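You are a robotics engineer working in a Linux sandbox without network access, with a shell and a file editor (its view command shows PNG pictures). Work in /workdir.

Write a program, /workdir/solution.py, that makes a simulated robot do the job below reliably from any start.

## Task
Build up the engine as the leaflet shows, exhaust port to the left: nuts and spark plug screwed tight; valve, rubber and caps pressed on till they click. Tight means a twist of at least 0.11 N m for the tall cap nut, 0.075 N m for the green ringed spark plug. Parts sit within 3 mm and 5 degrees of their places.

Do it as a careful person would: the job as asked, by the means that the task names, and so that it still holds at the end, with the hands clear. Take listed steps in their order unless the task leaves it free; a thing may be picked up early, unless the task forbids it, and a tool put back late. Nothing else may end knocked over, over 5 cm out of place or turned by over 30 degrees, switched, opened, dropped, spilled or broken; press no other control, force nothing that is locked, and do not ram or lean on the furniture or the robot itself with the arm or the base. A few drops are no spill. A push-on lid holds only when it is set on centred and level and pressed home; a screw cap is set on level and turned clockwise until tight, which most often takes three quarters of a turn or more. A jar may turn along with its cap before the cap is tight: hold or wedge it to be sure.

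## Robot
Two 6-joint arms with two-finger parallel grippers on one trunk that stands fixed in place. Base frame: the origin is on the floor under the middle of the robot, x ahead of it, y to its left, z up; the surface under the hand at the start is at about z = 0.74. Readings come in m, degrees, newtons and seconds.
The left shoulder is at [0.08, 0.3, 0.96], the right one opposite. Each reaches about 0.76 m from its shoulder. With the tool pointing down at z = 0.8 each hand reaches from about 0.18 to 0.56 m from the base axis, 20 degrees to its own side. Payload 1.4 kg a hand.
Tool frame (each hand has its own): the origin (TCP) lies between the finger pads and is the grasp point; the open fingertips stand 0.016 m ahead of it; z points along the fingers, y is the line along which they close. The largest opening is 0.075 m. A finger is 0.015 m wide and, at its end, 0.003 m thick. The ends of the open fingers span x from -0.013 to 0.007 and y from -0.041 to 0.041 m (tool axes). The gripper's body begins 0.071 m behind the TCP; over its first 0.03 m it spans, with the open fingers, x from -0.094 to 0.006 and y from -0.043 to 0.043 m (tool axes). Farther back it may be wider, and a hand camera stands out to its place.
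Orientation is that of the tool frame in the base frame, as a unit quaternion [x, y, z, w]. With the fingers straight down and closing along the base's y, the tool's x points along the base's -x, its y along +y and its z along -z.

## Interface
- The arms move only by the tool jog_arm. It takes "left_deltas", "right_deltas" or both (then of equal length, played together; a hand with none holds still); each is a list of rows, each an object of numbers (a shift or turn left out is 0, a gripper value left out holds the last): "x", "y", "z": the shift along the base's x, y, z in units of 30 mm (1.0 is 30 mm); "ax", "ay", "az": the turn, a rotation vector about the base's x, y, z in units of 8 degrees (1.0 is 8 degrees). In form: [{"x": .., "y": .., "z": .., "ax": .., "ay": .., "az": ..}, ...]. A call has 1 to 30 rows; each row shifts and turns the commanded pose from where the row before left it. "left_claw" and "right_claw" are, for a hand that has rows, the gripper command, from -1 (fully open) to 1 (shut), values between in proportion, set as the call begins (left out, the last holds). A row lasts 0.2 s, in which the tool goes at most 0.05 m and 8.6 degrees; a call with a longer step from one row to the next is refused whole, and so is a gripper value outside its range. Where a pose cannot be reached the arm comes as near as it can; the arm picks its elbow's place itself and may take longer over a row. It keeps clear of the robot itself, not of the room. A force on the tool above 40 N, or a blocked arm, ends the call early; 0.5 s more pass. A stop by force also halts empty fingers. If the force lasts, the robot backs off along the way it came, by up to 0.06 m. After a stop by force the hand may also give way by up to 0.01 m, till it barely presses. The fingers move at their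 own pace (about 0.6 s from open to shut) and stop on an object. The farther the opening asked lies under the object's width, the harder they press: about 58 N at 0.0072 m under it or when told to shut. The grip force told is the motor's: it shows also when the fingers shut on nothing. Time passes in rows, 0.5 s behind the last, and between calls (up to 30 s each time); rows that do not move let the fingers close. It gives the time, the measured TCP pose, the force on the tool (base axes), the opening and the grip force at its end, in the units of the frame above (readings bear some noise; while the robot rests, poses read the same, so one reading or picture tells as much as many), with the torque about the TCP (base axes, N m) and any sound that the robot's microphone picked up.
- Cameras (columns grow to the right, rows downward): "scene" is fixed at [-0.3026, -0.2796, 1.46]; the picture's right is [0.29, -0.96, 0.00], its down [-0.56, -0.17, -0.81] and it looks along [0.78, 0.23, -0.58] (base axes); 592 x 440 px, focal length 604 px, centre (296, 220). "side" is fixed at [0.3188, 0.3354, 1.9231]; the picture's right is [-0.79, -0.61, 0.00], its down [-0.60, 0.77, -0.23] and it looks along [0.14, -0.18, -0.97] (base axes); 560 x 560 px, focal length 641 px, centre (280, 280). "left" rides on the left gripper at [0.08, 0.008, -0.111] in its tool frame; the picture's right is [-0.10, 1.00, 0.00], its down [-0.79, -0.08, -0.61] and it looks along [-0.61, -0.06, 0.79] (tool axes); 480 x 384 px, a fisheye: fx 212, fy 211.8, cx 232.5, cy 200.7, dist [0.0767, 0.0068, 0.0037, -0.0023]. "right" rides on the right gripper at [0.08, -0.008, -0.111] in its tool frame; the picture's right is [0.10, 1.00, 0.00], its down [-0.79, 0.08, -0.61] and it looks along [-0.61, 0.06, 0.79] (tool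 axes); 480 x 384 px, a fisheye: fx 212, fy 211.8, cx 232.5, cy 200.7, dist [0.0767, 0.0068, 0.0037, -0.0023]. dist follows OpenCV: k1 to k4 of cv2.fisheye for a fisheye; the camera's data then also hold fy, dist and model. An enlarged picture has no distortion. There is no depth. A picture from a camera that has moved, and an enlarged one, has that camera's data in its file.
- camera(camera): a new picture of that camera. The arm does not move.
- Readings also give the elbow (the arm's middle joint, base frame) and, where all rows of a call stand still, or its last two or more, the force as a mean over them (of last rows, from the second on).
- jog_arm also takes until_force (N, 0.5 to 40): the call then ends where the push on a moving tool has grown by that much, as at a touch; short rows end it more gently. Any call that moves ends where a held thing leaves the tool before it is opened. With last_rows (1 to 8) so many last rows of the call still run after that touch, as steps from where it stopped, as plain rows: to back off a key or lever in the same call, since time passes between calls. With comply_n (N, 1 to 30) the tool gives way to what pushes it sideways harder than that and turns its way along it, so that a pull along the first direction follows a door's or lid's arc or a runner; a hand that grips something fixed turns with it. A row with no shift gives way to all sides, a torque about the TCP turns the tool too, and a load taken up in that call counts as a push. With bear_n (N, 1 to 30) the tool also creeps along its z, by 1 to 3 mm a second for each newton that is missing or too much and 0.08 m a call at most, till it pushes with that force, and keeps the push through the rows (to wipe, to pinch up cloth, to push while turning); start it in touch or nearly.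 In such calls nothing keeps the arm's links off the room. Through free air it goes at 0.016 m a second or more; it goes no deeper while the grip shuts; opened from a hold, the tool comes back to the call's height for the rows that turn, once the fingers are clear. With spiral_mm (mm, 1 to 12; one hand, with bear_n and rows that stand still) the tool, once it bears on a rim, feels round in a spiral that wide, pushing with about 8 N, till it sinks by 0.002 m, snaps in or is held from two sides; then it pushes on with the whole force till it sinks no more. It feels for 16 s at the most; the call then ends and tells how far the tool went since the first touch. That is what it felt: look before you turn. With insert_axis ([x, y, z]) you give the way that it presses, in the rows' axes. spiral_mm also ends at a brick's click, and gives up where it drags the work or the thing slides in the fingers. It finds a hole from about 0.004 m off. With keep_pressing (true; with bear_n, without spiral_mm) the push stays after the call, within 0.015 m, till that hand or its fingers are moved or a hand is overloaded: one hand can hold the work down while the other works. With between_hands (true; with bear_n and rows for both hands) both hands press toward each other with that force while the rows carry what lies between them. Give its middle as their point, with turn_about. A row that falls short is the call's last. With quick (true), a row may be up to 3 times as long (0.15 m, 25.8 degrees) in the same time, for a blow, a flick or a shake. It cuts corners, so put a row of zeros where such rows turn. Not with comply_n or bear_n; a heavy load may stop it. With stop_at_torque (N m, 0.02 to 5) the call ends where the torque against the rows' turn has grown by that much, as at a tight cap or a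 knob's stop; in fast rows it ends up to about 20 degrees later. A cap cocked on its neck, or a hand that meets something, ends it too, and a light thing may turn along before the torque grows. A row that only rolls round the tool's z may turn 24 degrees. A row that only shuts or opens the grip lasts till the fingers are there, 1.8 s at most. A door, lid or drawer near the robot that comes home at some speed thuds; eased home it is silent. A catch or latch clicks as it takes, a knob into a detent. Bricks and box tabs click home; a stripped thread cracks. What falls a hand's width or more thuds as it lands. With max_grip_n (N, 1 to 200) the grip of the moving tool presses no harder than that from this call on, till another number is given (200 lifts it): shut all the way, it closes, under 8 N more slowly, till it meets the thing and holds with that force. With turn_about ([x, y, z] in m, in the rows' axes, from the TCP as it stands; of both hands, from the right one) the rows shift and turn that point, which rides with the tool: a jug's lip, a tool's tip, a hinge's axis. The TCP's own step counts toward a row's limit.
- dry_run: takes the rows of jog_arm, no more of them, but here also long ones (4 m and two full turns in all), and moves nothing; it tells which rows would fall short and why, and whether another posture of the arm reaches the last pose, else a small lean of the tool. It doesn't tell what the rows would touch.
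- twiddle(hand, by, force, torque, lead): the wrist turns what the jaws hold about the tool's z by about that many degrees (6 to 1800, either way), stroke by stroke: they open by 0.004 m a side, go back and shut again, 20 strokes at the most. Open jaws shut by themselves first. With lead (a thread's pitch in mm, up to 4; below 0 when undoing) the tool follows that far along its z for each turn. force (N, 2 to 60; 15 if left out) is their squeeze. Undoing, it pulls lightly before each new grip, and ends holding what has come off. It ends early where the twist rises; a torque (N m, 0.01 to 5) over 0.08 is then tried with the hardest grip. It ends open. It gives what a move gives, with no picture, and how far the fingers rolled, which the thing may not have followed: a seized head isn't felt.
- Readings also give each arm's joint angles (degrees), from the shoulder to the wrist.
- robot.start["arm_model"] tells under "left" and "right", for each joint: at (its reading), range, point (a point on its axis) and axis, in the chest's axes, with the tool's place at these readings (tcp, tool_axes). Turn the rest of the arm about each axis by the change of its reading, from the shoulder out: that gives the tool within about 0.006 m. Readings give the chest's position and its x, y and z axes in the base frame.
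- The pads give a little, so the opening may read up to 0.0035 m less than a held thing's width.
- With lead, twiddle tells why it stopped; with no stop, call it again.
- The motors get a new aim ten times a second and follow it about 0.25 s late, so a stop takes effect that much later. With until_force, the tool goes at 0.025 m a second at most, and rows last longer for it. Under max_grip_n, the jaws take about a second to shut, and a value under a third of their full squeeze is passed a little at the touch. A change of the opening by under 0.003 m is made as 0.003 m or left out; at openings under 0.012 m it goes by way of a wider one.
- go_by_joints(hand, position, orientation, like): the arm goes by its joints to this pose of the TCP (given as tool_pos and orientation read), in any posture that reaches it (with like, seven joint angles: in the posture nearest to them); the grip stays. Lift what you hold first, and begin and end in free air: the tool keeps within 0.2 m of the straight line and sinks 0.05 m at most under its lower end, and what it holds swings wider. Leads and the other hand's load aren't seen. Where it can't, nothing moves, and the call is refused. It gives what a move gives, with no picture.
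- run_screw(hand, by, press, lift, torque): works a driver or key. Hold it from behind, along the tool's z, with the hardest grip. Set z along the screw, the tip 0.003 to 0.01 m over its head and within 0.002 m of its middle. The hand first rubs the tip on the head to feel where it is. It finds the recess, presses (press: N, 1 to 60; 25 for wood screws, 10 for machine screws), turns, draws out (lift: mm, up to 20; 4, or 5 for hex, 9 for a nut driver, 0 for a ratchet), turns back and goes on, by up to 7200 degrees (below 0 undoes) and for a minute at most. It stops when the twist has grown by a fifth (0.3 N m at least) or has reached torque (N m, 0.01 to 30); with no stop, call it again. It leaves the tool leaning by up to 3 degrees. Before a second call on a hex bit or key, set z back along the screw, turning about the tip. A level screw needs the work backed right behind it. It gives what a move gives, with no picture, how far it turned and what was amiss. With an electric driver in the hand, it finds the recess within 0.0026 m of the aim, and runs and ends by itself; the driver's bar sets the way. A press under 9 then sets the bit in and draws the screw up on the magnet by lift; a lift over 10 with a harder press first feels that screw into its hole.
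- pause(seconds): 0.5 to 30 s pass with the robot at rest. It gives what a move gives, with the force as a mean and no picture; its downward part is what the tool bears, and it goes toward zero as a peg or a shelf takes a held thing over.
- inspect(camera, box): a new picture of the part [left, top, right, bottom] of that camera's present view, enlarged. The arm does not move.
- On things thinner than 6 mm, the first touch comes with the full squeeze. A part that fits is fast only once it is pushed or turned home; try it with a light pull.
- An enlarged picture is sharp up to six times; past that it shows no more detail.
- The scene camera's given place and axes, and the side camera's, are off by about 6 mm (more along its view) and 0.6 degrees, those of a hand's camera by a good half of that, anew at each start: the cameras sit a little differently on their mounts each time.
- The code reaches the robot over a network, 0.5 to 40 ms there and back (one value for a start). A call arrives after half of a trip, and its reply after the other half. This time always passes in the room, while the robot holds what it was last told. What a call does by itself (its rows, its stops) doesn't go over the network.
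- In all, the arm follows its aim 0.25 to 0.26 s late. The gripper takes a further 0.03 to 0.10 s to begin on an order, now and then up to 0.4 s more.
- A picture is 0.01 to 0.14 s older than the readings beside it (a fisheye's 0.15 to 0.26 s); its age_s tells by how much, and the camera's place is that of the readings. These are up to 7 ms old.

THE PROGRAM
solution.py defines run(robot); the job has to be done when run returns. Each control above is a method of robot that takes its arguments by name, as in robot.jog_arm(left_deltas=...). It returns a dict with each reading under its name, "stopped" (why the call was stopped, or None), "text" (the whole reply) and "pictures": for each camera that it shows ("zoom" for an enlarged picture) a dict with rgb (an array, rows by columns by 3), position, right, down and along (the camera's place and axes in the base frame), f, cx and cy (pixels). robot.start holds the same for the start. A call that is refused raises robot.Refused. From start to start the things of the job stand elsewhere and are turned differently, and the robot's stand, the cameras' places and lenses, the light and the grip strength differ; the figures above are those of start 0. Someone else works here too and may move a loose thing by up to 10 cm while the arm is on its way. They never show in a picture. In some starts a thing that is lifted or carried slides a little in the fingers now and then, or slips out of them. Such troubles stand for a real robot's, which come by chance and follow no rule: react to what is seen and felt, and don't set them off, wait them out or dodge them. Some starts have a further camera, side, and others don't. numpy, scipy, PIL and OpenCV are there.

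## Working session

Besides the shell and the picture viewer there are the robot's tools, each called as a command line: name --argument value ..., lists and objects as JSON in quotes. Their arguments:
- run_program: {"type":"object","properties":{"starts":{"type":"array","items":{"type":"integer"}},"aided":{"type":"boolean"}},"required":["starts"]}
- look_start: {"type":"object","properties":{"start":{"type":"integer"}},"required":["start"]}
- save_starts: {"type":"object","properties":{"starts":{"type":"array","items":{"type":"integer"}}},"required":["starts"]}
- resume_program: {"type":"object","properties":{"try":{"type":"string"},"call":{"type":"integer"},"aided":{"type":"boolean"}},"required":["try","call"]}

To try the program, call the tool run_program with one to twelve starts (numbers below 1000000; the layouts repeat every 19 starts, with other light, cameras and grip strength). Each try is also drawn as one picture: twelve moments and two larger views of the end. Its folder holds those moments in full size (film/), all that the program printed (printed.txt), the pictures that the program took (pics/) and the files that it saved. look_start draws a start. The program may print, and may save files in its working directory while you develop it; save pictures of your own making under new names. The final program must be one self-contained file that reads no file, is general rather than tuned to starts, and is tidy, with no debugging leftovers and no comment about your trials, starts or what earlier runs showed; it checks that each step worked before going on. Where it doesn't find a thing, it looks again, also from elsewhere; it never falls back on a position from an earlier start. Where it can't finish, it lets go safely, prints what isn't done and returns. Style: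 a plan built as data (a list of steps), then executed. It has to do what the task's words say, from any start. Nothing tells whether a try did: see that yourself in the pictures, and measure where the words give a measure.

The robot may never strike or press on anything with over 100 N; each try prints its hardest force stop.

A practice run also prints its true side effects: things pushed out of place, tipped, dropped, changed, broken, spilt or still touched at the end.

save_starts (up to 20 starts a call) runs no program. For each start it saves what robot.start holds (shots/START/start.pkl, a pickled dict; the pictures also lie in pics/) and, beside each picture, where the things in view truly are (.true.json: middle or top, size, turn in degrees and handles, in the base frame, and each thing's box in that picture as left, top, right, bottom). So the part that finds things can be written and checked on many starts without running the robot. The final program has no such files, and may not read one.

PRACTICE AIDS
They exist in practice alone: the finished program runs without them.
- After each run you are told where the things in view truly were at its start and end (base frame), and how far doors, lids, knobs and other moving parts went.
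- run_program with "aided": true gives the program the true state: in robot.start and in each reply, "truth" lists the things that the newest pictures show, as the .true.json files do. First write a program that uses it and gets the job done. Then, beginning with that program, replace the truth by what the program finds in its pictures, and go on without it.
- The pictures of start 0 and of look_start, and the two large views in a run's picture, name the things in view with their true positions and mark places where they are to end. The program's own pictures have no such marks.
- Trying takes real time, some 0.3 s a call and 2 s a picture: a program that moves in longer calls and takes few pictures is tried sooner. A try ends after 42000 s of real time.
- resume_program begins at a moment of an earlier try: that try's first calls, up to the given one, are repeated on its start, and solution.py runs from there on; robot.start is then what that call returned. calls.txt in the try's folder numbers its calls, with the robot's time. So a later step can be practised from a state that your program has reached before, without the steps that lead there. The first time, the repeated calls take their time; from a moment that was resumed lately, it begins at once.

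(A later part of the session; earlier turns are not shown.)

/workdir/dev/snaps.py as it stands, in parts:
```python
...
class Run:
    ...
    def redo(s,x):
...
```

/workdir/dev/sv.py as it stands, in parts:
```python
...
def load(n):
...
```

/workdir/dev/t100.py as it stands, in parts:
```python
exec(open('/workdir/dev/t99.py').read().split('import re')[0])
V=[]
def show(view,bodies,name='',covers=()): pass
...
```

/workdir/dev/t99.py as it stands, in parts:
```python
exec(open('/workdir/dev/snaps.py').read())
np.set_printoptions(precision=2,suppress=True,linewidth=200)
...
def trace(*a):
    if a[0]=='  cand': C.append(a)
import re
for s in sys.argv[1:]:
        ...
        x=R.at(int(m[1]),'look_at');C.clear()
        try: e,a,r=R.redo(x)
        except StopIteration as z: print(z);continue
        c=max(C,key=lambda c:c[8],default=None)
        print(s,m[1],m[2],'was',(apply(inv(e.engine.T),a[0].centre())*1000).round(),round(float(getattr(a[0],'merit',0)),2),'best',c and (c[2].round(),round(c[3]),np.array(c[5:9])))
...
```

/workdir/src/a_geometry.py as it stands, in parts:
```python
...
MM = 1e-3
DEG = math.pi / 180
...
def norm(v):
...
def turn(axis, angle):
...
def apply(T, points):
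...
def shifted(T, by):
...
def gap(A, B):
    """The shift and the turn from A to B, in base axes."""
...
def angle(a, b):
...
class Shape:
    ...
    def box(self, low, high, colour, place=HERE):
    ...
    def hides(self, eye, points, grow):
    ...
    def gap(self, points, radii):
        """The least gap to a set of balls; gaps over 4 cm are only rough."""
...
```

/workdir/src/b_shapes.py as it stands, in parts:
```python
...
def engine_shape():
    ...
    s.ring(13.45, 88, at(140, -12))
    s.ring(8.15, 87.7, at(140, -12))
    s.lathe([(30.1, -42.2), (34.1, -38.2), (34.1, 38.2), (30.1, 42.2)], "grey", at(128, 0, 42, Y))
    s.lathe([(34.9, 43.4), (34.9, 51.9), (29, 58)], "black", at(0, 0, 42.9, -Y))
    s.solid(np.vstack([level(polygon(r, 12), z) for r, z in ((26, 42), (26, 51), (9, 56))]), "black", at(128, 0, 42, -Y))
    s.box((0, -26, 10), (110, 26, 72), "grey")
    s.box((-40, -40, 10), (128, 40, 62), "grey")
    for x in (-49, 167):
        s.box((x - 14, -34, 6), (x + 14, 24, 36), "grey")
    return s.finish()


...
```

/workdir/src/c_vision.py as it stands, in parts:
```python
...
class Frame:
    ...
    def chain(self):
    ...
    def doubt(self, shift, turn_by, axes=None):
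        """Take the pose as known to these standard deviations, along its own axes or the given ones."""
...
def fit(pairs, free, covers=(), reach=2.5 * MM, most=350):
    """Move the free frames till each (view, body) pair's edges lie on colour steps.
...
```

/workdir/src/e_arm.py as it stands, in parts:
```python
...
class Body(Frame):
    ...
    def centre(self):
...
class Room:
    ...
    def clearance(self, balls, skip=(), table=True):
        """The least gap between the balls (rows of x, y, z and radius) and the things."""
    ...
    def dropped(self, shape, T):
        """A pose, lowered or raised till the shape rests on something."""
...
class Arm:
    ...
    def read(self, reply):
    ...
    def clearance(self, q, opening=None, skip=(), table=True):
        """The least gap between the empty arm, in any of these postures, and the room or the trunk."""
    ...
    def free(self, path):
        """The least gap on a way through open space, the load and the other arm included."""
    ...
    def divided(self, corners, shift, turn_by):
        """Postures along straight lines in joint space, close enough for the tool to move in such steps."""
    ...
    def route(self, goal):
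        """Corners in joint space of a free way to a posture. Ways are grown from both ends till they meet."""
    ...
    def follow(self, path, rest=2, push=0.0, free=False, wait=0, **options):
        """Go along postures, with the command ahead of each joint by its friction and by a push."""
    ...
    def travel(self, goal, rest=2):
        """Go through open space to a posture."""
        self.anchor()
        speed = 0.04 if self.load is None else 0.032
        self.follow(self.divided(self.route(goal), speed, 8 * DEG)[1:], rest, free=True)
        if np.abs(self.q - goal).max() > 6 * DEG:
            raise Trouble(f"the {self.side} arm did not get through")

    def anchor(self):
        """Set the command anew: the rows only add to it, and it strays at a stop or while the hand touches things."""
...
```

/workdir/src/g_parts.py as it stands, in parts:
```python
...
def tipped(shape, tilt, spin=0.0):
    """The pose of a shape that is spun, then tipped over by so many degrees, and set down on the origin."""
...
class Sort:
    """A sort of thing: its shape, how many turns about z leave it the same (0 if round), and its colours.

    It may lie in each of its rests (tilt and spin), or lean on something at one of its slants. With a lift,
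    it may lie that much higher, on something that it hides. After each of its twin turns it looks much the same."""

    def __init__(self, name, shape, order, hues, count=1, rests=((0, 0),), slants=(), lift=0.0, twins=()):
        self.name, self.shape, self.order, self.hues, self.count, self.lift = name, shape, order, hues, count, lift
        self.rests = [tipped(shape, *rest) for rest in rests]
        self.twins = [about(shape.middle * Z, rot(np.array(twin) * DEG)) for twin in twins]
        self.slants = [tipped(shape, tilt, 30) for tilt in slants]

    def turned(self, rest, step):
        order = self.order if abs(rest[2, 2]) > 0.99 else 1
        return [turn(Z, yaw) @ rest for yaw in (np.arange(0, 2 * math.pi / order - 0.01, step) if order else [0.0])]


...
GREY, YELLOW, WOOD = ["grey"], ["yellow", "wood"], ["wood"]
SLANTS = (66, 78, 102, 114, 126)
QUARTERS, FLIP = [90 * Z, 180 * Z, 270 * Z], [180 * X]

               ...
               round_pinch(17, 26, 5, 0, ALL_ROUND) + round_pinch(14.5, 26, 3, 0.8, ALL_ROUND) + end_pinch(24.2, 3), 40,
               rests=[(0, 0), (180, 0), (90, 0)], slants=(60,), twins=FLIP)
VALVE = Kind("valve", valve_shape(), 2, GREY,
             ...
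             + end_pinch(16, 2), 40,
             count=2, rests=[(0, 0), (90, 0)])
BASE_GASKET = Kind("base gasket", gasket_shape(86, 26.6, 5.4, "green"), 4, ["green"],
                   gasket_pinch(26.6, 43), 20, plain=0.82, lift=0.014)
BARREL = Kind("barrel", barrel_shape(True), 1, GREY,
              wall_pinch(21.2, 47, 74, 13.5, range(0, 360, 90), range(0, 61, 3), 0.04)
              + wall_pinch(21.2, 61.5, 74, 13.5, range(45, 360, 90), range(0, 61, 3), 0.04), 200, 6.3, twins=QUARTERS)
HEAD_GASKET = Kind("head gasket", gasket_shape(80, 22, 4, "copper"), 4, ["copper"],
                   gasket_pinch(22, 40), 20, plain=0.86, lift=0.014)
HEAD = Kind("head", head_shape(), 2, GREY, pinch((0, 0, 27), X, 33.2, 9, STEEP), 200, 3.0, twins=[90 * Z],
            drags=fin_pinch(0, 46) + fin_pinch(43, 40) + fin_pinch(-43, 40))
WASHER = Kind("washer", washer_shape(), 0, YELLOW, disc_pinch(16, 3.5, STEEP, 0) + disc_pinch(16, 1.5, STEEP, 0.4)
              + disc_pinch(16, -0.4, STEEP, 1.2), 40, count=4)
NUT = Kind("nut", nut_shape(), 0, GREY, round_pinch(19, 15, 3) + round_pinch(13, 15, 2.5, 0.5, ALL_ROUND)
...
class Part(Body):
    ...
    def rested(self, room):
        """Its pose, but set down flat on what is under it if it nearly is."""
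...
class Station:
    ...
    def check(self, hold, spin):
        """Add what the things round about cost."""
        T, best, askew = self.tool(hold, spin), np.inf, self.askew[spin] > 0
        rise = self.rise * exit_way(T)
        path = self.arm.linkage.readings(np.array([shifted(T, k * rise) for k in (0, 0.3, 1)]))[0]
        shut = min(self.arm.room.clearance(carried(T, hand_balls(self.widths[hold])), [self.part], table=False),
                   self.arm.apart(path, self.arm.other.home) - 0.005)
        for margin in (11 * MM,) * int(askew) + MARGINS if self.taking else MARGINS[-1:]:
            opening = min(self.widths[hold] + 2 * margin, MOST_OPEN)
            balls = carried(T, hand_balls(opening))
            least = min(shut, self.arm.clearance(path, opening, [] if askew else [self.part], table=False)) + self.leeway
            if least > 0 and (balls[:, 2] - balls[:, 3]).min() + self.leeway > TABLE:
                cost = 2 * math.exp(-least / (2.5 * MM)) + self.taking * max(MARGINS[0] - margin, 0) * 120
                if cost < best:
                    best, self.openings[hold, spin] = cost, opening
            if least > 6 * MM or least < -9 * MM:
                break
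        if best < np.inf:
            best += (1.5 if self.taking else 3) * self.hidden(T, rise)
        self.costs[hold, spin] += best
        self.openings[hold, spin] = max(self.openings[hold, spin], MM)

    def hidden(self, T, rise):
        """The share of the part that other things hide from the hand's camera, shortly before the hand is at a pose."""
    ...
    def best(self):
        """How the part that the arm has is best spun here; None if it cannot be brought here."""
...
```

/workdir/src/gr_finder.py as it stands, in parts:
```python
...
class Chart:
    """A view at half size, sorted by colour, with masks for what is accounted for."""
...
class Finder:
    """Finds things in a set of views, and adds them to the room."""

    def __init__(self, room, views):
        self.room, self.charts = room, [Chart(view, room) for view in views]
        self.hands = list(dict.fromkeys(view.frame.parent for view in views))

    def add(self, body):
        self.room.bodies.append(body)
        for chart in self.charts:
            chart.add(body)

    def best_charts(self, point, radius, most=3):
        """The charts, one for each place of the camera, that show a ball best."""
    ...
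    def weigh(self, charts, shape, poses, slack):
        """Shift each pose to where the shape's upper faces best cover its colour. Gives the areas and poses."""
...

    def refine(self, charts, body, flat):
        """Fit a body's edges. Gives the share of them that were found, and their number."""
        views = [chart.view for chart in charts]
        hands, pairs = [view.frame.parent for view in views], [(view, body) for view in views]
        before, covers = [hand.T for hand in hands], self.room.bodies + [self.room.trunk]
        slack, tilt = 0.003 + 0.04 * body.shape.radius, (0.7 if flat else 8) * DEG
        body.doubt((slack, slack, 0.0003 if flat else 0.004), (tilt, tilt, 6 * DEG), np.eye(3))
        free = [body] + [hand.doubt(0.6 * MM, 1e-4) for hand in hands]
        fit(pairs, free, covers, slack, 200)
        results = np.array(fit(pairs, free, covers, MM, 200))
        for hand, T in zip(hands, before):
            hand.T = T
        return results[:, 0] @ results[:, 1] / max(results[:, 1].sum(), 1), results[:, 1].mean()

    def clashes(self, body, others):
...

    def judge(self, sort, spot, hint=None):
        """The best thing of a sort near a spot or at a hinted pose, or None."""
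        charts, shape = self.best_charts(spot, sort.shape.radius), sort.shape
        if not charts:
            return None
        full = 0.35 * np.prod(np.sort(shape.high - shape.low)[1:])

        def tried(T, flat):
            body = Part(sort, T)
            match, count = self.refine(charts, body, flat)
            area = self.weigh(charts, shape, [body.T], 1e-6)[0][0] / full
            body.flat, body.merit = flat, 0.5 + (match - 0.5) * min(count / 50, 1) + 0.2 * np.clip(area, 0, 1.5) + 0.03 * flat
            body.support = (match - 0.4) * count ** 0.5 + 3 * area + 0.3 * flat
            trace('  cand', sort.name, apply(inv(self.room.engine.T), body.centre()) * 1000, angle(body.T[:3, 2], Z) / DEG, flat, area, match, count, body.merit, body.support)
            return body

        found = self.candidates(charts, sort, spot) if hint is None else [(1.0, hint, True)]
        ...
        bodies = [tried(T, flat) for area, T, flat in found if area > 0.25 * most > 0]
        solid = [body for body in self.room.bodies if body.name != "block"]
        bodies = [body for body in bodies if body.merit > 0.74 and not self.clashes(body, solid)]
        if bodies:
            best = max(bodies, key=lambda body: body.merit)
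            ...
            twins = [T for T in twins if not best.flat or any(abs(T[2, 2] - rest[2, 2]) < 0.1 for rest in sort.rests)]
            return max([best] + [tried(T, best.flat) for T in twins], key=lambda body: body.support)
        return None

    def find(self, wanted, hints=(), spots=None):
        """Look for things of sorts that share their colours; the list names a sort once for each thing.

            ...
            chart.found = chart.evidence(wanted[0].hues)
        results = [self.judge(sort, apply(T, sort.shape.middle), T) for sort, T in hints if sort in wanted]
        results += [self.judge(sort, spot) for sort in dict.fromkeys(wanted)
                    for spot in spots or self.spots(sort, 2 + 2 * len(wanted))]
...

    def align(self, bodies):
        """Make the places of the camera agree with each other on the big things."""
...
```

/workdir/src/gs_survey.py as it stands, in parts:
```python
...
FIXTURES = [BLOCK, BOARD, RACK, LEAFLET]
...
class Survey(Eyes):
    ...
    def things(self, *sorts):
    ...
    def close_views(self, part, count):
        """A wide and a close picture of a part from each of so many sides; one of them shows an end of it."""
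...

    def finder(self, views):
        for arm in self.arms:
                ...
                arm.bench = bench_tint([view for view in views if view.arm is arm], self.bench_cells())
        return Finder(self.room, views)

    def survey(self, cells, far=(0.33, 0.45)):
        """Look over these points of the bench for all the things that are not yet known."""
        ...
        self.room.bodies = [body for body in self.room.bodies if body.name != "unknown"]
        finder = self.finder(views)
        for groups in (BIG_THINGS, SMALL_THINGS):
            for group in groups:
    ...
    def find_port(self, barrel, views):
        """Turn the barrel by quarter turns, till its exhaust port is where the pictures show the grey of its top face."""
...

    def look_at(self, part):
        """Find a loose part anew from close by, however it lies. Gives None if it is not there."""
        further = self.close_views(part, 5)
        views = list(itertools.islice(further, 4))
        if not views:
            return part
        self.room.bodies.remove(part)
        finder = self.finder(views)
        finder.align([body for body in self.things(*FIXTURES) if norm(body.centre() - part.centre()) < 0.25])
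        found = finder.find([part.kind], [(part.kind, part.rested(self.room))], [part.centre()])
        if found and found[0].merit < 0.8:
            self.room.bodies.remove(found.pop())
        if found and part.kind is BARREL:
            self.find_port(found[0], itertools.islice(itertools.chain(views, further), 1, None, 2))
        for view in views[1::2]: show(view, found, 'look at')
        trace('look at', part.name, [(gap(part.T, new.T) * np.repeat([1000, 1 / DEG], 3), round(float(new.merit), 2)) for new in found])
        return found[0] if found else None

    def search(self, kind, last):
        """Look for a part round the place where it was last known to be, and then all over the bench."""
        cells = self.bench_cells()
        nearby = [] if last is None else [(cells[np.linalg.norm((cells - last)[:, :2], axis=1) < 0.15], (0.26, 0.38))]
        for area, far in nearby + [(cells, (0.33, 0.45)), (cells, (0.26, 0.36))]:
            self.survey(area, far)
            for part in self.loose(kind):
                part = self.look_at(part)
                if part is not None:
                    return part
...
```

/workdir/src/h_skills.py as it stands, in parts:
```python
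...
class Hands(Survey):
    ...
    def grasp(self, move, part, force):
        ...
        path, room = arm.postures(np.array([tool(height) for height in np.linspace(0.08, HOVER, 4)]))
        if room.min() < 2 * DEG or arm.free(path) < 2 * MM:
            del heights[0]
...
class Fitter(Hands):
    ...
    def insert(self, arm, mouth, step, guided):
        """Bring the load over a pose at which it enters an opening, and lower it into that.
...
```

View /tmp/a.png

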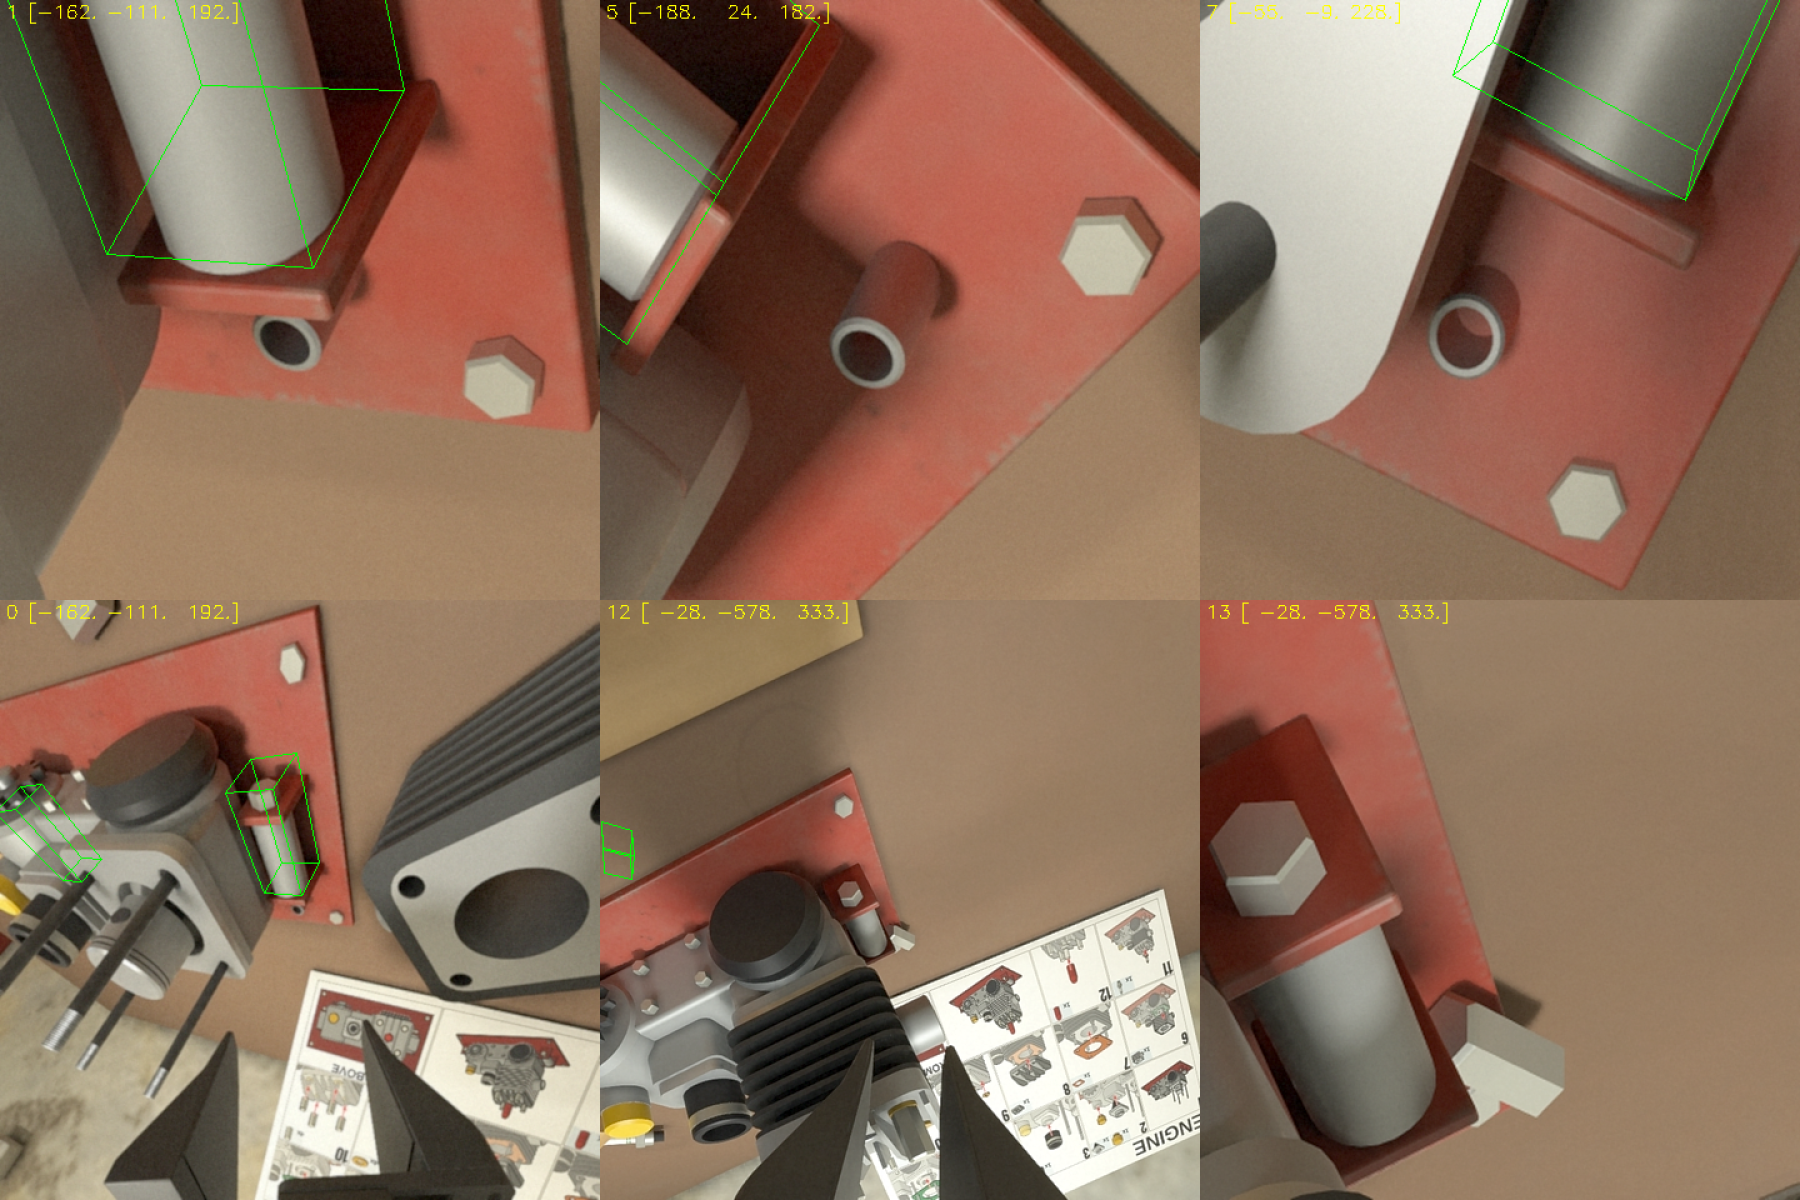

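```bash
cd /workdir; cp -r src bak/src_ctx12a; cat > /tmp/e1.py <<'E'
import sys;sys.path.insert(0,'/workdir/dev');from sub import *
sub('src/b_shapes.py','s.box((x - 14, -34, 6), (x + 14, 24, 36), "grey")','s.box((x - 14.5, -35, 6), (x + 14.5, 28.5, 38.5), "grey")')
sub('src/e_arm.py','''        """Go through open space to a posture."""
        self.anchor()
        speed = 0.04 if self.load is None else 0.032
        self.follow(self.divided(self.route(goal), speed, 8 * DEG)[1:], rest, free=True)
''','''        """Go through open space to a posture, slowly where it is narrow."""
        self.anchor()
        path = self.divided(self.route(goal), 0.04 if self.load is None else 0.032, 8 * DEG)
        pieces = [self.divided([a, b], 0.01, 2.5 * DEG)[1:] if self.free(np.linspace(a, b, 3)[1:]) < 0.014 else b
                  for a, b in zip(path, path[1:])]
        self.follow(np.vstack(pieces), rest, free=True)
''')
sub('src/g_parts.py','''        if best < np.inf:
            best += (1.5 if self.taking else 3) * self.hidden(T, rise)
''','''        if best < np.inf:
            arrival = self.arm.clearance(path[-1:], self.openings[hold, spin], [self.part], table=False)
            best += (1.5 if self.taking else 3) * self.hidden(T, rise) + 3 * math.exp(-arrival / (6 * MM))
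''')
sub('src/h_skills.py','arm.free(path) < 2 * MM:','arm.free(path) < 7 * MM:')
# finder
sub('src/gr_finder.py','''    """Finds things in a set of views, and adds them to the room."""

    def __init__(self, room, views):
        self.room, self.charts = room, [Chart(view, room) for view in views]
''','''    """Finds things in a set of views, and adds them to the room. The sought sort is also tried in odd poses."""

    def __init__(self, room, views, sought=None):
        self.room, self.sought, self.charts = room, sought, [Chart(view, room) for view in views]
''')
sub('src/gr_finder.py','''    def refine(self, charts, body, flat):''','''    def tumbled(self, charts, sort, spot):
        """The likeliest poses near a spot of a part that may lie at any angle."""
        shape, big = sort.shape, sort.shape.radius > 0.04
        spins = range(0, 360 // sort.order, 15) if sort.order else [0]
        rests = [tipped(shape, tilt, spin) for tilt in (range(6, 31, 6) if big else range(12, 181, 12)) for spin in spins]
        poses = [shifted(turn(Z, yaw * DEG) @ rest, spot * [1, 1, 0]) for rest in rests for yaw in range(0, 360, 15)]
        poses = [shifted(self.room.dropped(shape, T), rise * Z) for T in poses for rise in ((0, 0.007) if big else (0,))]
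        kept = []
        for area, T in self.weigh(charts, shape, poses, 0.6 * shape.radius):
            if len(kept) < 24 and all(norm(T[:3, 2] - other[:3, 2]) > 0.25 or big for _, other, _ in kept):
                kept.append((area, T, False))
        return kept

    def refine(self, charts, body, flat):''')
sub('src/gr_finder.py','''    def judge(self, sort, spot, hint=None):
        """The best thing of a sort near a spot or at a hinted pose, or None."""''','''    def judge(self, sort, least, spot, hint=None):
        """The best thing of a sort near a spot or at a hinted pose; None if its merit is under the least."""''')
sub('src/gr_finder.py','''        solid = [body for body in self.room.bodies if body.name != "block"]
        bodies = [body for body in bodies if body.merit > 0.74 and not self.clashes(body, solid)]
''','''        if sort is self.sought and hint is None and most > 0.1 * full and max(body.merit for body in bodies) < 0.95:
            middle = apply(max(found, key=lambda item: item[0])[1], shape.middle)
            bodies += [tried(T, flat) for _, T, flat in self.tumbled(charts, sort, middle)]
        solid = [body for body in self.room.bodies if body.name != "block"]
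        bodies = [body for body in bodies if body.merit > least and not self.clashes(body, solid)]
''')
sub('src/gr_finder.py','def find(self, wanted, hints=(), spots=None):','def find(self, wanted, hints=(), spots=None, least=0.74):')
sub('src/gr_finder.py','self.judge(sort, apply(T, sort.shape.middle), T)','self.judge(sort, least, apply(T, sort.shape.middle), T)')
sub('src/gr_finder.py','self.judge(sort, spot) for','self.judge(sort, least, spot) for')
sub('src/gs_survey.py','def finder(self, views):','def finder(self, views, sought):')
sub('src/gs_survey.py','return Finder(self.room, views)','return Finder(self.room, views, sought)')
sub('src/gs_survey.py','def survey(self, cells, far=(0.33, 0.45)):','def survey(self, cells, far=(0.33, 0.45), sought=None):')
sub('src/gs_survey.py','finder = self.finder(views)\n        for groups','finder = self.finder(views, sought)\n        for groups')
sub('src/gs_survey.py','self.survey(area, far)','self.survey(area, far, kind)')
cut('src/gs_survey.py','    def look_at(self, part):','    def search(self','''    def look_at(self, part):
        """Find a loose part anew from close by, however it lies. Gives None if it is not there.

        A faint find holds only if pictures from further sides bear it out."""
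        further, last = self.close_views(part, 7), None
        views = list(itertools.islice(further, 4))
        if not views:
            return part
        self.room.bodies.remove(part)
        while views:
            finder, hint = self.finder(views, part.kind), (last or part).rested(self.room)
            finder.align([body for body in self.things(*FIXTURES) if norm(body.centre() - part.centre()) < 0.25])
            found = next(iter(finder.find([part.kind], [(part.kind, hint)], [part.centre()], 0.52)), None)
            for view in views[1::2]: show(view, [found] if found else [], 'look at')
            trace('look at', part.name, found and (gap(part.T, found.T) * np.repeat([1000, 1 / DEG], 3), round(float(found.merit), 2)))
            if found is None:
                break
            again = last and norm(found.centre() - last.centre()) < 4 * MM and angle(found.T[:3, 2], last.T[:3, 2]) < 10 * DEG
            if found.merit > (0.64 if again else 0.8):
                if part.kind is BARREL:
                    self.find_port(found, itertools.islice(itertools.chain(views, further), 1, None, 2))
                return found
            views, last = list(itertools.islice(further, 4)), found
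            self.room.bodies.remove(found)
        return None

''')
E
python3 /tmp/e1.py; cd dev; sed -i "s/m=re.match(r'(\\\\d+) look at (.\*) \\\\\[\\\\\]',l)/&/" t99.py; python3 - <<'E'
s=open('/workdir/dev/t99.py').read()
s=s.replace("        try: e,a,r=R.redo(x)\n        except StopIteration as z: print(z);continue\n","        e,a,k=R.load(x);cv=e.close_views;e.close_views=lambda p,n:cv(p,2);t=time.time();r=e.look_at(*a);print(bool(r),round(time.time()-t,1),end=' ')\n").replace('import re','import re,time')
open('/workdir/dev/t99.py','w').write(s)
E
python3 t99.py 41 46 50 54 58 61 71 72 74 2>&1 | cut -c1-200
```

```text
True 2.3 41 745 head gasket was [-266. -132.   38.] 1.11 best (array([-294., -112.,   15.]), 19, array([  0.41,   0.99, 200.  ,   1.07]))
False 0.3 41 2386 plug was [185. 171.  38.] 0.97 best (array([183., 172.,  38.]), 94, array([ -0.61,   0.01, 200.  ,   0.04]))
False 0.3 46 273 rubber was [178. 198.  15.] 1.16 best (array([178., 198.,  15.]), 0, array([ -1.09,   0.14, 200.  ,   0.17]))
True 1.8 50 860 washer was [ -15. -182.   16.] 1.13 best (array([ -13., -184.,   21.]), 180, array([  0.3 ,   0.96, 135.5 ,   1.02]))
False 0.3 50 1247 nut was [-204.   -5.   45.] 1.19 best (array([-205.,   -5.,   45.]), 84, array([ -1.01,   0.01, 200.  ,   0.04]))
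False 0.5 50 1548 nut was [ 199. -195.    7.] 0.98 best (array([ 199., -193.,    6.]), 90, array([ -1.35,   0.01, 200.  ,   0.04]))
False 0.5 54 548 dowel was [-47.  48.  14.] 0.85 best (array([-46.,  48.,  14.]), 0, array([ -0.26,   0.62, 148.  ,   0.65]))
False 1.4 54 625 dowel was [-45.  49.  14.] 1.0 best (array([-46.,  49.,  14.]), 1, array([  0.02,   0.7 , 124.5 ,   0.73]))
False 1.3 54 664 dowel was [-16. 329.   5.] 0.83 best (array([-21., 325.,  10.]), 140, array([ 0.37,  0.53, 74.  ,  0.6 ]))
False 1.5 54 703 dowel was [-46.  49.  14.] 0.95 best (array([-41.,  33.,  15.]), 115, array([ 0.14,  0.94, 31.5 ,  0.81]))
False 1.5 54 755 dowel was [-45.  48.  13.] 0.9 best (array([-41.,  33.,  14.]), 73, array([ 0.11,  0.96, 25.  ,  0.75]))
False 0.3 54 879 dowel was [147. 122.   5.] 0.85 best (array([149., 121.,   5.]), 90, array([ -0.69,   0.07, 109.  ,   0.1 ]))
False 1.5 54 936 dowel was [-44.  49.  14.] 0.94 best (array([-42.,  31.,  16.]), 116, array([ 0.06,  0.89, 35.5 ,  0.79]))
False 0.3 54 1464 washer was [ -14. -180.   16.] 1.16 best (array([ -14., -179.,   16.]), 0, array([ -0.48,   0.29, 143.  ,   0.32]))
False 0.3 58 2108 plug was [482. -23. 110.] 0.97 best (array([482., -25., 110.]), 89, array([ -0.23,   0.07, 200.  ,   0.1 ]))
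False 0.5 61 145 valve was [142. 137.  22.] 1.16 best (array([142., 137.,  22.]), 0, array([ -1.31,   0.03, 200.  ,   0.06]))
True 2.0 71 1987 nut was [-83.  16.  13.] 1.23 best (array([-72.,  47.,  15.]), 90, array([  0.51,   0.9 , 200.  ,   1.  ]))
False 1.6 72 1495 nut was [-182.  -86.    6.] 1.19 best (array([-181.,  -86.,    7.]), 90, array([  0.69,   0.6 , 200.  ,   0.77]))
False 1.6 74 161 oil cap was [-217. -208.   15.] 1.13 best (array([-225., -215.,   14.]), 20, array([  1.02,   0.38, 200.  ,   0.59]))
False 1.7 74 183 oil cap was [-223. -214.   12.] 0.85 best (array([-226., -215.,   13.]), 52, array([  1.16,   0.54, 200.  ,   0.77]))
True 1.7 74 232 oil cap was [-224. -213.   12.] 0.76 best (array([-225., -215.,   12.]), 62, array([  1.1 ,   0.91, 200.  ,   1.13]))
False 1.6 74 287 oil cap was [-224. -210.   13.] 0.75 best (array([-227., -214.,   13.]), 55, array([  1.06,   0.49, 200.  ,   0.7 ]))
True 1.6 74 339 oil cap was [-225. -213.   12.] 0.88 best (array([-229., -214.,   12.]), 62, array([  1.29,   0.93, 200.  ,   1.19]))
True 1.5 74 387 oil cap was [-230. -214.   13.] 0.88 best (array([-226., -214.,   13.]), 62, array([  1.13,   0.93, 200.  ,   1.16]))
True 1.6 74 408 oil cap was [-222. -214.   12.] 0.8 best (array([-227., -214.,   14.]), 62, array([  1.22,   0.88, 200.  ,   1.12]))
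True 1.6 74 445 oil cap was [-223. -211.   12.] 0.85 best (array([-228., -214.,   12.]), 62, array([  1.31,   0.92, 200.  ,   1.18]))
True 1.6 74 488 oil cap was [-225. -210.   12.] 0.76 best (array([-228., -214.,   12.]), 62, array([  1.27,   0.93, 200.  ,   1.18]))
True 1.6 74 507 oil cap was [-224. -214.   12.] 0.75 best (array([-227., -213.,   12.]), 62, array([  1.3 ,   0.93, 200.  ,   1.19]))
True 1.6 74 556 oil cap was [-232. -215.   13.] 0.95 best (array([-228., -214.,   12.]), 62, array([  1.32,   0.92, 200.  ,   1.19]))
True 1.6 74 599 oil cap was [-228. -216.   13.] 0.94 best (array([-227., -213.,   14.]), 62, array([  1.02,   0.87, 196.5 ,   1.07]))
True 0.2 74 1350 washer was [  85. -182.   16.] 1.08 best (array([  87., -182.,   16.]), 0, array([  0.36,   0.97, 137.  ,   1.08]))
False 1.5 74 2601 plug cap was [ 227. -185.   11.] 1.27 best (array([ 225., -186.,   13.]), 80, array([  0.74,   0.55, 186.5 ,   0.7 ]))
```

View /tmp/a.png

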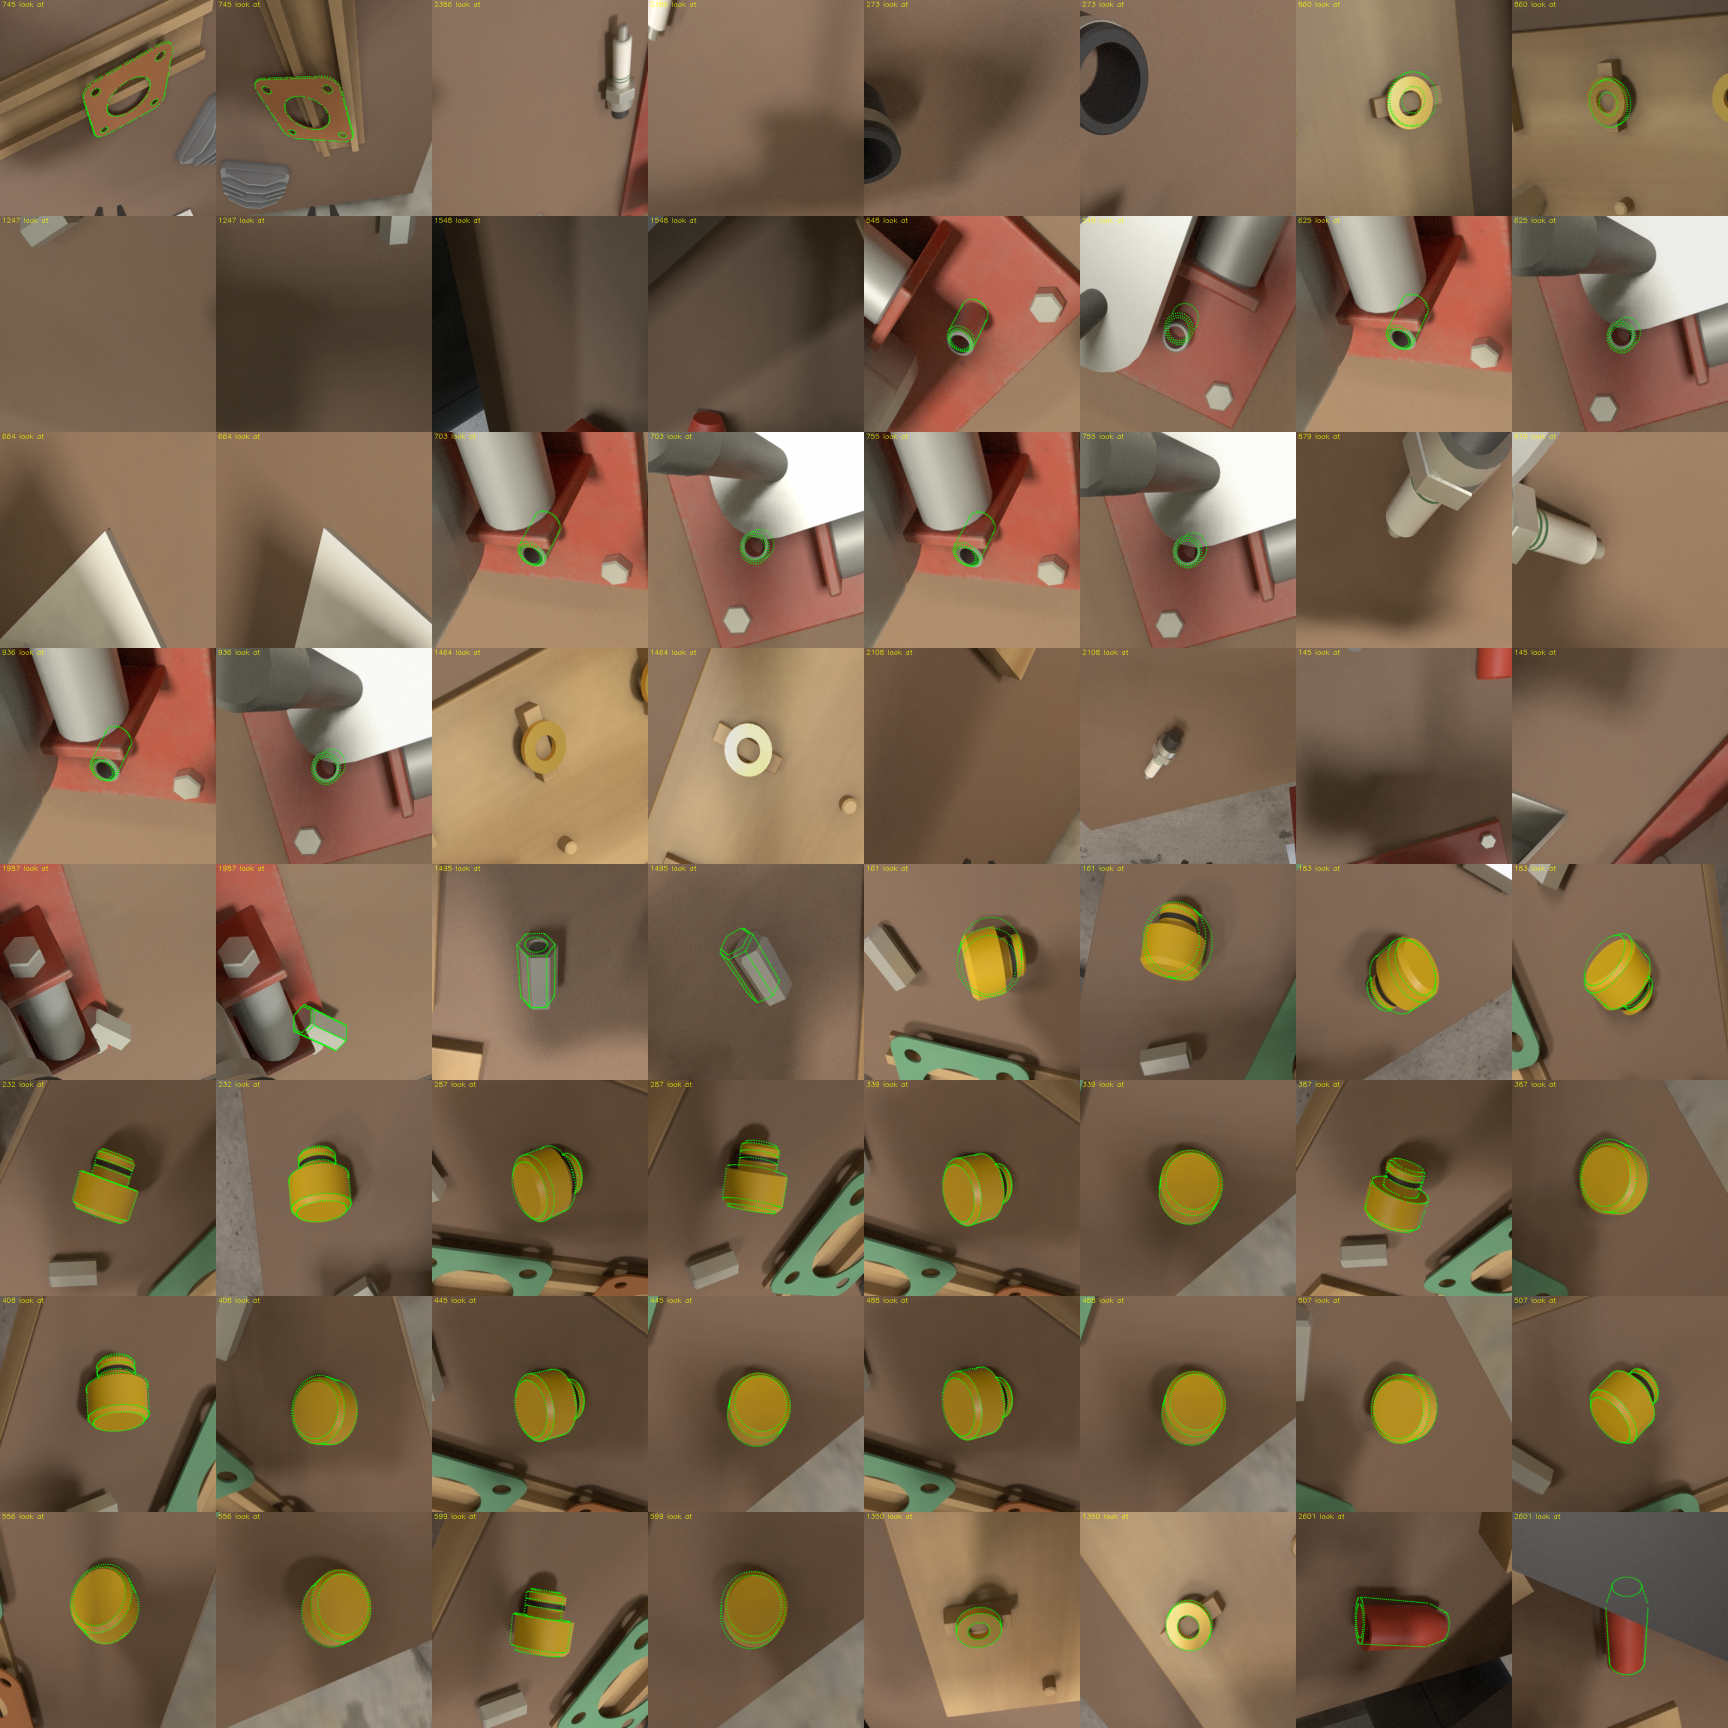

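```bash
cd /workdir; cat > /tmp/e1.py <<'E'
import sys;sys.path.insert(0,'/workdir/dev');from sub import *
f='src/gr_finder.py'
sub(f,'''        rests = [tipped(shape, tilt, spin) for tilt in (range(6, 31, 6) if big else range(12, 181, 12)) for spin in spins]
''','''        rests = [tipped(shape, tilt, spin) for tilt in sort.tilts for spin in spins]
''')
sub(f,'''    def refine(self, charts, body, flat):
        """Fit a body's edges. Gives the share of them that were found, and their number."""''','''    def refine(self, charts, body, flat, sway):
        """Fit a body's edges, with the cameras' places in doubt by a sway. Gives the share that was found, and their number."""''')
sub(f,'''hand.doubt(0.6 * MM, 1e-4) for hand in hands]
        fit(pairs, free, covers, slack, 200)''','''hand.doubt(sway, 1e-4) for hand in hands]
        fit(pairs, free, covers, max(slack, 3 * sway), 200)''')
sub(f,'''        def tried(T, flat):
            body = Part(sort, T)
            match, count = self.refine(charts, body, flat)''','''        def tried(T, flat, sway=0.6 * MM):
            body = Part(sort, T)
            match, count = self.refine(charts, body, flat, sway)''')
cut(f,'            body.flat, body.merit = flat,','            body.support','''            body.flat, body.sway = flat, sway
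            body.merit = 0.5 + (match - 0.5) * min(count / 50, 1) + 0.2 * np.clip(area, 0, 1.5) + 0.03 * flat - 0.04 * (sway > MM)
''')
cut(f,'        if sort is self.sought and hint is None','        solid = ','''        if sort is self.sought and max((body.merit for body in bodies), default=1) < 0.95:
            bodies += [tried(T, flat, 2 * MM) for area, T, flat in found if area > 0.25 * most]
            if hint is None and most > 0.15 * full and max(body.merit for body in bodies) < 0.95:
                middle = apply(max(found, key=lambda item: item[0])[1], shape.middle)
                bodies += [tried(T, False, 2 * MM) for T in self.tumbled(charts, sort, middle)]
''')
sub(f,'[tried(T, best.flat) for T in twins]','[tried(T, best.flat, best.sway) for T in twins]')
sub(f,'''        for area, T in self.weigh(charts, shape, poses, 0.6 * shape.radius):
            if len(kept) < 24 and all(norm(T[:3, 2] - other[:3, 2]) > 0.25 or big for _, other, _ in kept):
                kept.append((area, T, False))
''','''        for _, T in self.weigh(charts, shape, poses, 0.6 * shape.radius):
            if len(kept) < 24 and (big or all(norm(T[:3, 2] - other[:3, 2]) > 0.25 for other in kept)):
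                kept.append(T)
''')
f='src/g_parts.py'
sub(f,'''    it may lie that much higher, on something that it hides. After each of its twin turns it looks much the same."""

    def __init__(self, name, shape, order, hues, count=1, rests=((0, 0),), slants=(), lift=0.0, twins=()):
''','''    it may lie that much higher, on something that it hides. After each of its twin turns it looks much the same.
    If it lies in none of these ways, it is looked for at each of its tilts."""

    def __init__(self, name, shape, order, hues, count=1, rests=((0, 0),), slants=(), lift=0.0, twins=(),
                 tilts=range(12, 181, 12)):
''')
sub(f,'''        self.slants = [tipped(shape, tilt, 30) for tilt in slants]''','''        self.slants, self.tilts = [tipped(shape, tilt, 30) for tilt in slants], tilts''')
sub(f,'SLANTS = (66, 78, 102, 114, 126)\n','SLANTS, SLIGHT, UP_TO_LEVEL = (66, 78, 102, 114, 126), range(6, 31, 6), range(10, 91, 10)\n')
sub(f,'rests=[(0, 0), (180, 0), (90, 0)], slants=(60,), twins=FLIP)','rests=[(0, 0), (180, 0), (90, 0), (62, 0)], twins=FLIP)')
sub(f,'count=2, rests=[(0, 0), (90, 0)])','count=2, rests=[(0, 0), (90, 0)], tilts=UP_TO_LEVEL)')
sub(f,'plain=0.82, lift=0.014)','plain=0.82, lift=0.014, tilts=SLIGHT)')
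sub(f,'plain=0.86, lift=0.014)','plain=0.86, lift=0.014, tilts=SLIGHT)')
sub(f,'200, 6.3, twins=QUARTERS)','200, 6.3,\n              twins=QUARTERS, tilts=SLIGHT)')
sub(f,'200, 3.0, twins=[90 * Z],','200, 3.0, twins=[90 * Z], tilts=SLIGHT,')
sub(f,'STEEP, 1.2), 40, count=4)','STEEP, 1.2), 40, count=4, tilts=UP_TO_LEVEL[:5])')
E
python3 /tmp/e1.py; cd dev; python3 t99.py 41 46 50 54 58 61 71 72 74 2>&1 | cut -c1-200 | grep -v "  0.0[46]\]" | sed 's/array//g'
```

```text
True 2.4 41 745 head gasket was [-266. -132.   38.] 1.11 best (([-294., -113.,   16.]), 19, ([  0.4 ,   0.99, 200.  ,   1.03]))
False 0.3 46 273 rubber was [178. 198.  15.] 1.16 best (([178., 198.,  15.]), 0, ([ -1.09,   0.14, 200.  ,   0.17]))
True 1.7 50 860 washer was [ -15. -182.   16.] 1.13 best (([ -13., -184.,   19.]), 1, ([  0.3 ,   0.96, 135.5 ,   0.98]))
False 0.5 54 548 dowel was [-47.  48.  14.] 0.85 best (([-45.,  49.,  14.]), 0, ([ -0.25,   0.72, 148.  ,   0.71]))
False 0.6 54 625 dowel was [-45.  49.  14.] 1.0 best (([-46.,  49.,  14.]), 1, ([  0.02,   0.7 , 124.5 ,   0.73]))
False 1.3 54 664 dowel was [-16. 329.   5.] 0.83 best (([-21., 325.,  10.]), 43, ([ 0.29,  0.56, 87.  ,  0.58]))
False 1.5 54 703 dowel was [-46.  49.  14.] 0.95 best (([-41.,  35.,  13.]), 66, ([ 0.15,  0.94, 31.  ,  0.76]))
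False 0.6 54 755 dowel was [-45.  48.  13.] 0.9 best (([-46.,  49.,  14.]), 0, ([  0.04,   0.73, 121.5 ,   0.73]))
False 0.3 54 879 dowel was [147. 122.   5.] 0.85 best (([149., 121.,   5.]), 90, ([ -0.69,   0.07, 109.  ,   0.1 ]))
False 0.6 54 936 dowel was [-44.  49.  14.] 0.94 best (([-46.,  48.,  14.]), 1, ([  0.08,   0.72, 129.5 ,   0.73]))
False 0.3 54 1464 washer was [ -14. -180.   16.] 1.16 best (([ -14., -179.,   16.]), 0, ([ -0.48,   0.29, 143.  ,   0.32]))
False 0.4 58 2108 plug was [482. -23. 110.] 0.97 best (([482., -25., 110.]), 89, ([ -0.23,   0.07, 200.  ,   0.1 ]))
True 2.1 71 1987 nut was [-83.  16.  13.] 1.23 best (([-73.,  47.,  15.]), 90, ([  0.52,   0.9 , 200.  ,   0.96]))
True 1.8 72 1495 nut was [-182.  -86.    6.] 1.19 best (([-183.,  -88.,    7.]), 90, ([  0.73,   0.83, 200.  ,   0.97]))
False 2.1 74 161 oil cap was [-217. -208.   15.] 1.13 best (([-228., -217.,   18.]), 57, ([  0.98,   0.42, 200.  ,   0.57]))
True 0.6 74 183 oil cap was [-223. -214.   12.] 0.85 best (([-226., -215.,   13.]), 61, ([  1.13,   0.91, 200.  ,   1.17]))
True 0.6 74 232 oil cap was [-224. -213.   12.] 0.76 best (([-225., -215.,   12.]), 62, ([  1.1 ,   0.91, 200.  ,   1.16]))
True 0.8 74 287 oil cap was [-224. -210.   13.] 0.75 best (([-227., -213.,   13.]), 61, ([  1.03,   0.9 , 200.  ,   1.1 ]))
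True 0.7 74 339 oil cap was [-225. -213.   12.] 0.88 best (([-228., -214.,   12.]), 62, ([  1.28,   0.93, 200.  ,   1.22]))
True 0.6 74 387 oil cap was [-230. -214.   13.] 0.88 best (([-226., -214.,   12.]), 62, ([  1.13,   0.92, 200.  ,   1.17]))
True 0.6 74 408 oil cap was [-222. -214.   12.] 0.8 best (([-228., -213.,   13.]), 62, ([  1.22,   0.88, 200.  ,   1.15]))
True 0.6 74 445 oil cap was [-223. -211.   12.] 0.85 best (([-228., -214.,   12.]), 62, ([  1.27,   0.91, 200.  ,   1.2 ]))
True 0.6 74 488 oil cap was [-225. -210.   12.] 0.76 best (([-228., -214.,   12.]), 62, ([  1.27,   0.93, 200.  ,   1.21]))
True 0.6 74 507 oil cap was [-224. -214.   12.] 0.75 best (([-227., -213.,   12.]), 62, ([  1.26,   0.93, 200.  ,   1.21]))
True 0.6 74 556 oil cap was [-232. -215.   13.] 0.95 best (([-228., -214.,   12.]), 62, ([  1.3 ,   0.92, 200.  ,   1.21]))
True 0.8 74 599 oil cap was [-228. -216.   13.] 0.94 best (([-228., -212.,   12.]), 62, ([  1.04,   0.87, 195.5 ,   1.07]))
True 0.3 74 1350 washer was [  85. -182.   16.] 1.08 best (([  87., -182.,   16.]), 0, ([  0.36,   0.97, 137.  ,   1.08]))
True 1.6 74 2601 plug cap was [ 227. -185.   11.] 1.27 best (([ 226., -187.,   12.]), 89, ([  0.67,   0.81, 174.5 ,   0.91]))
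```

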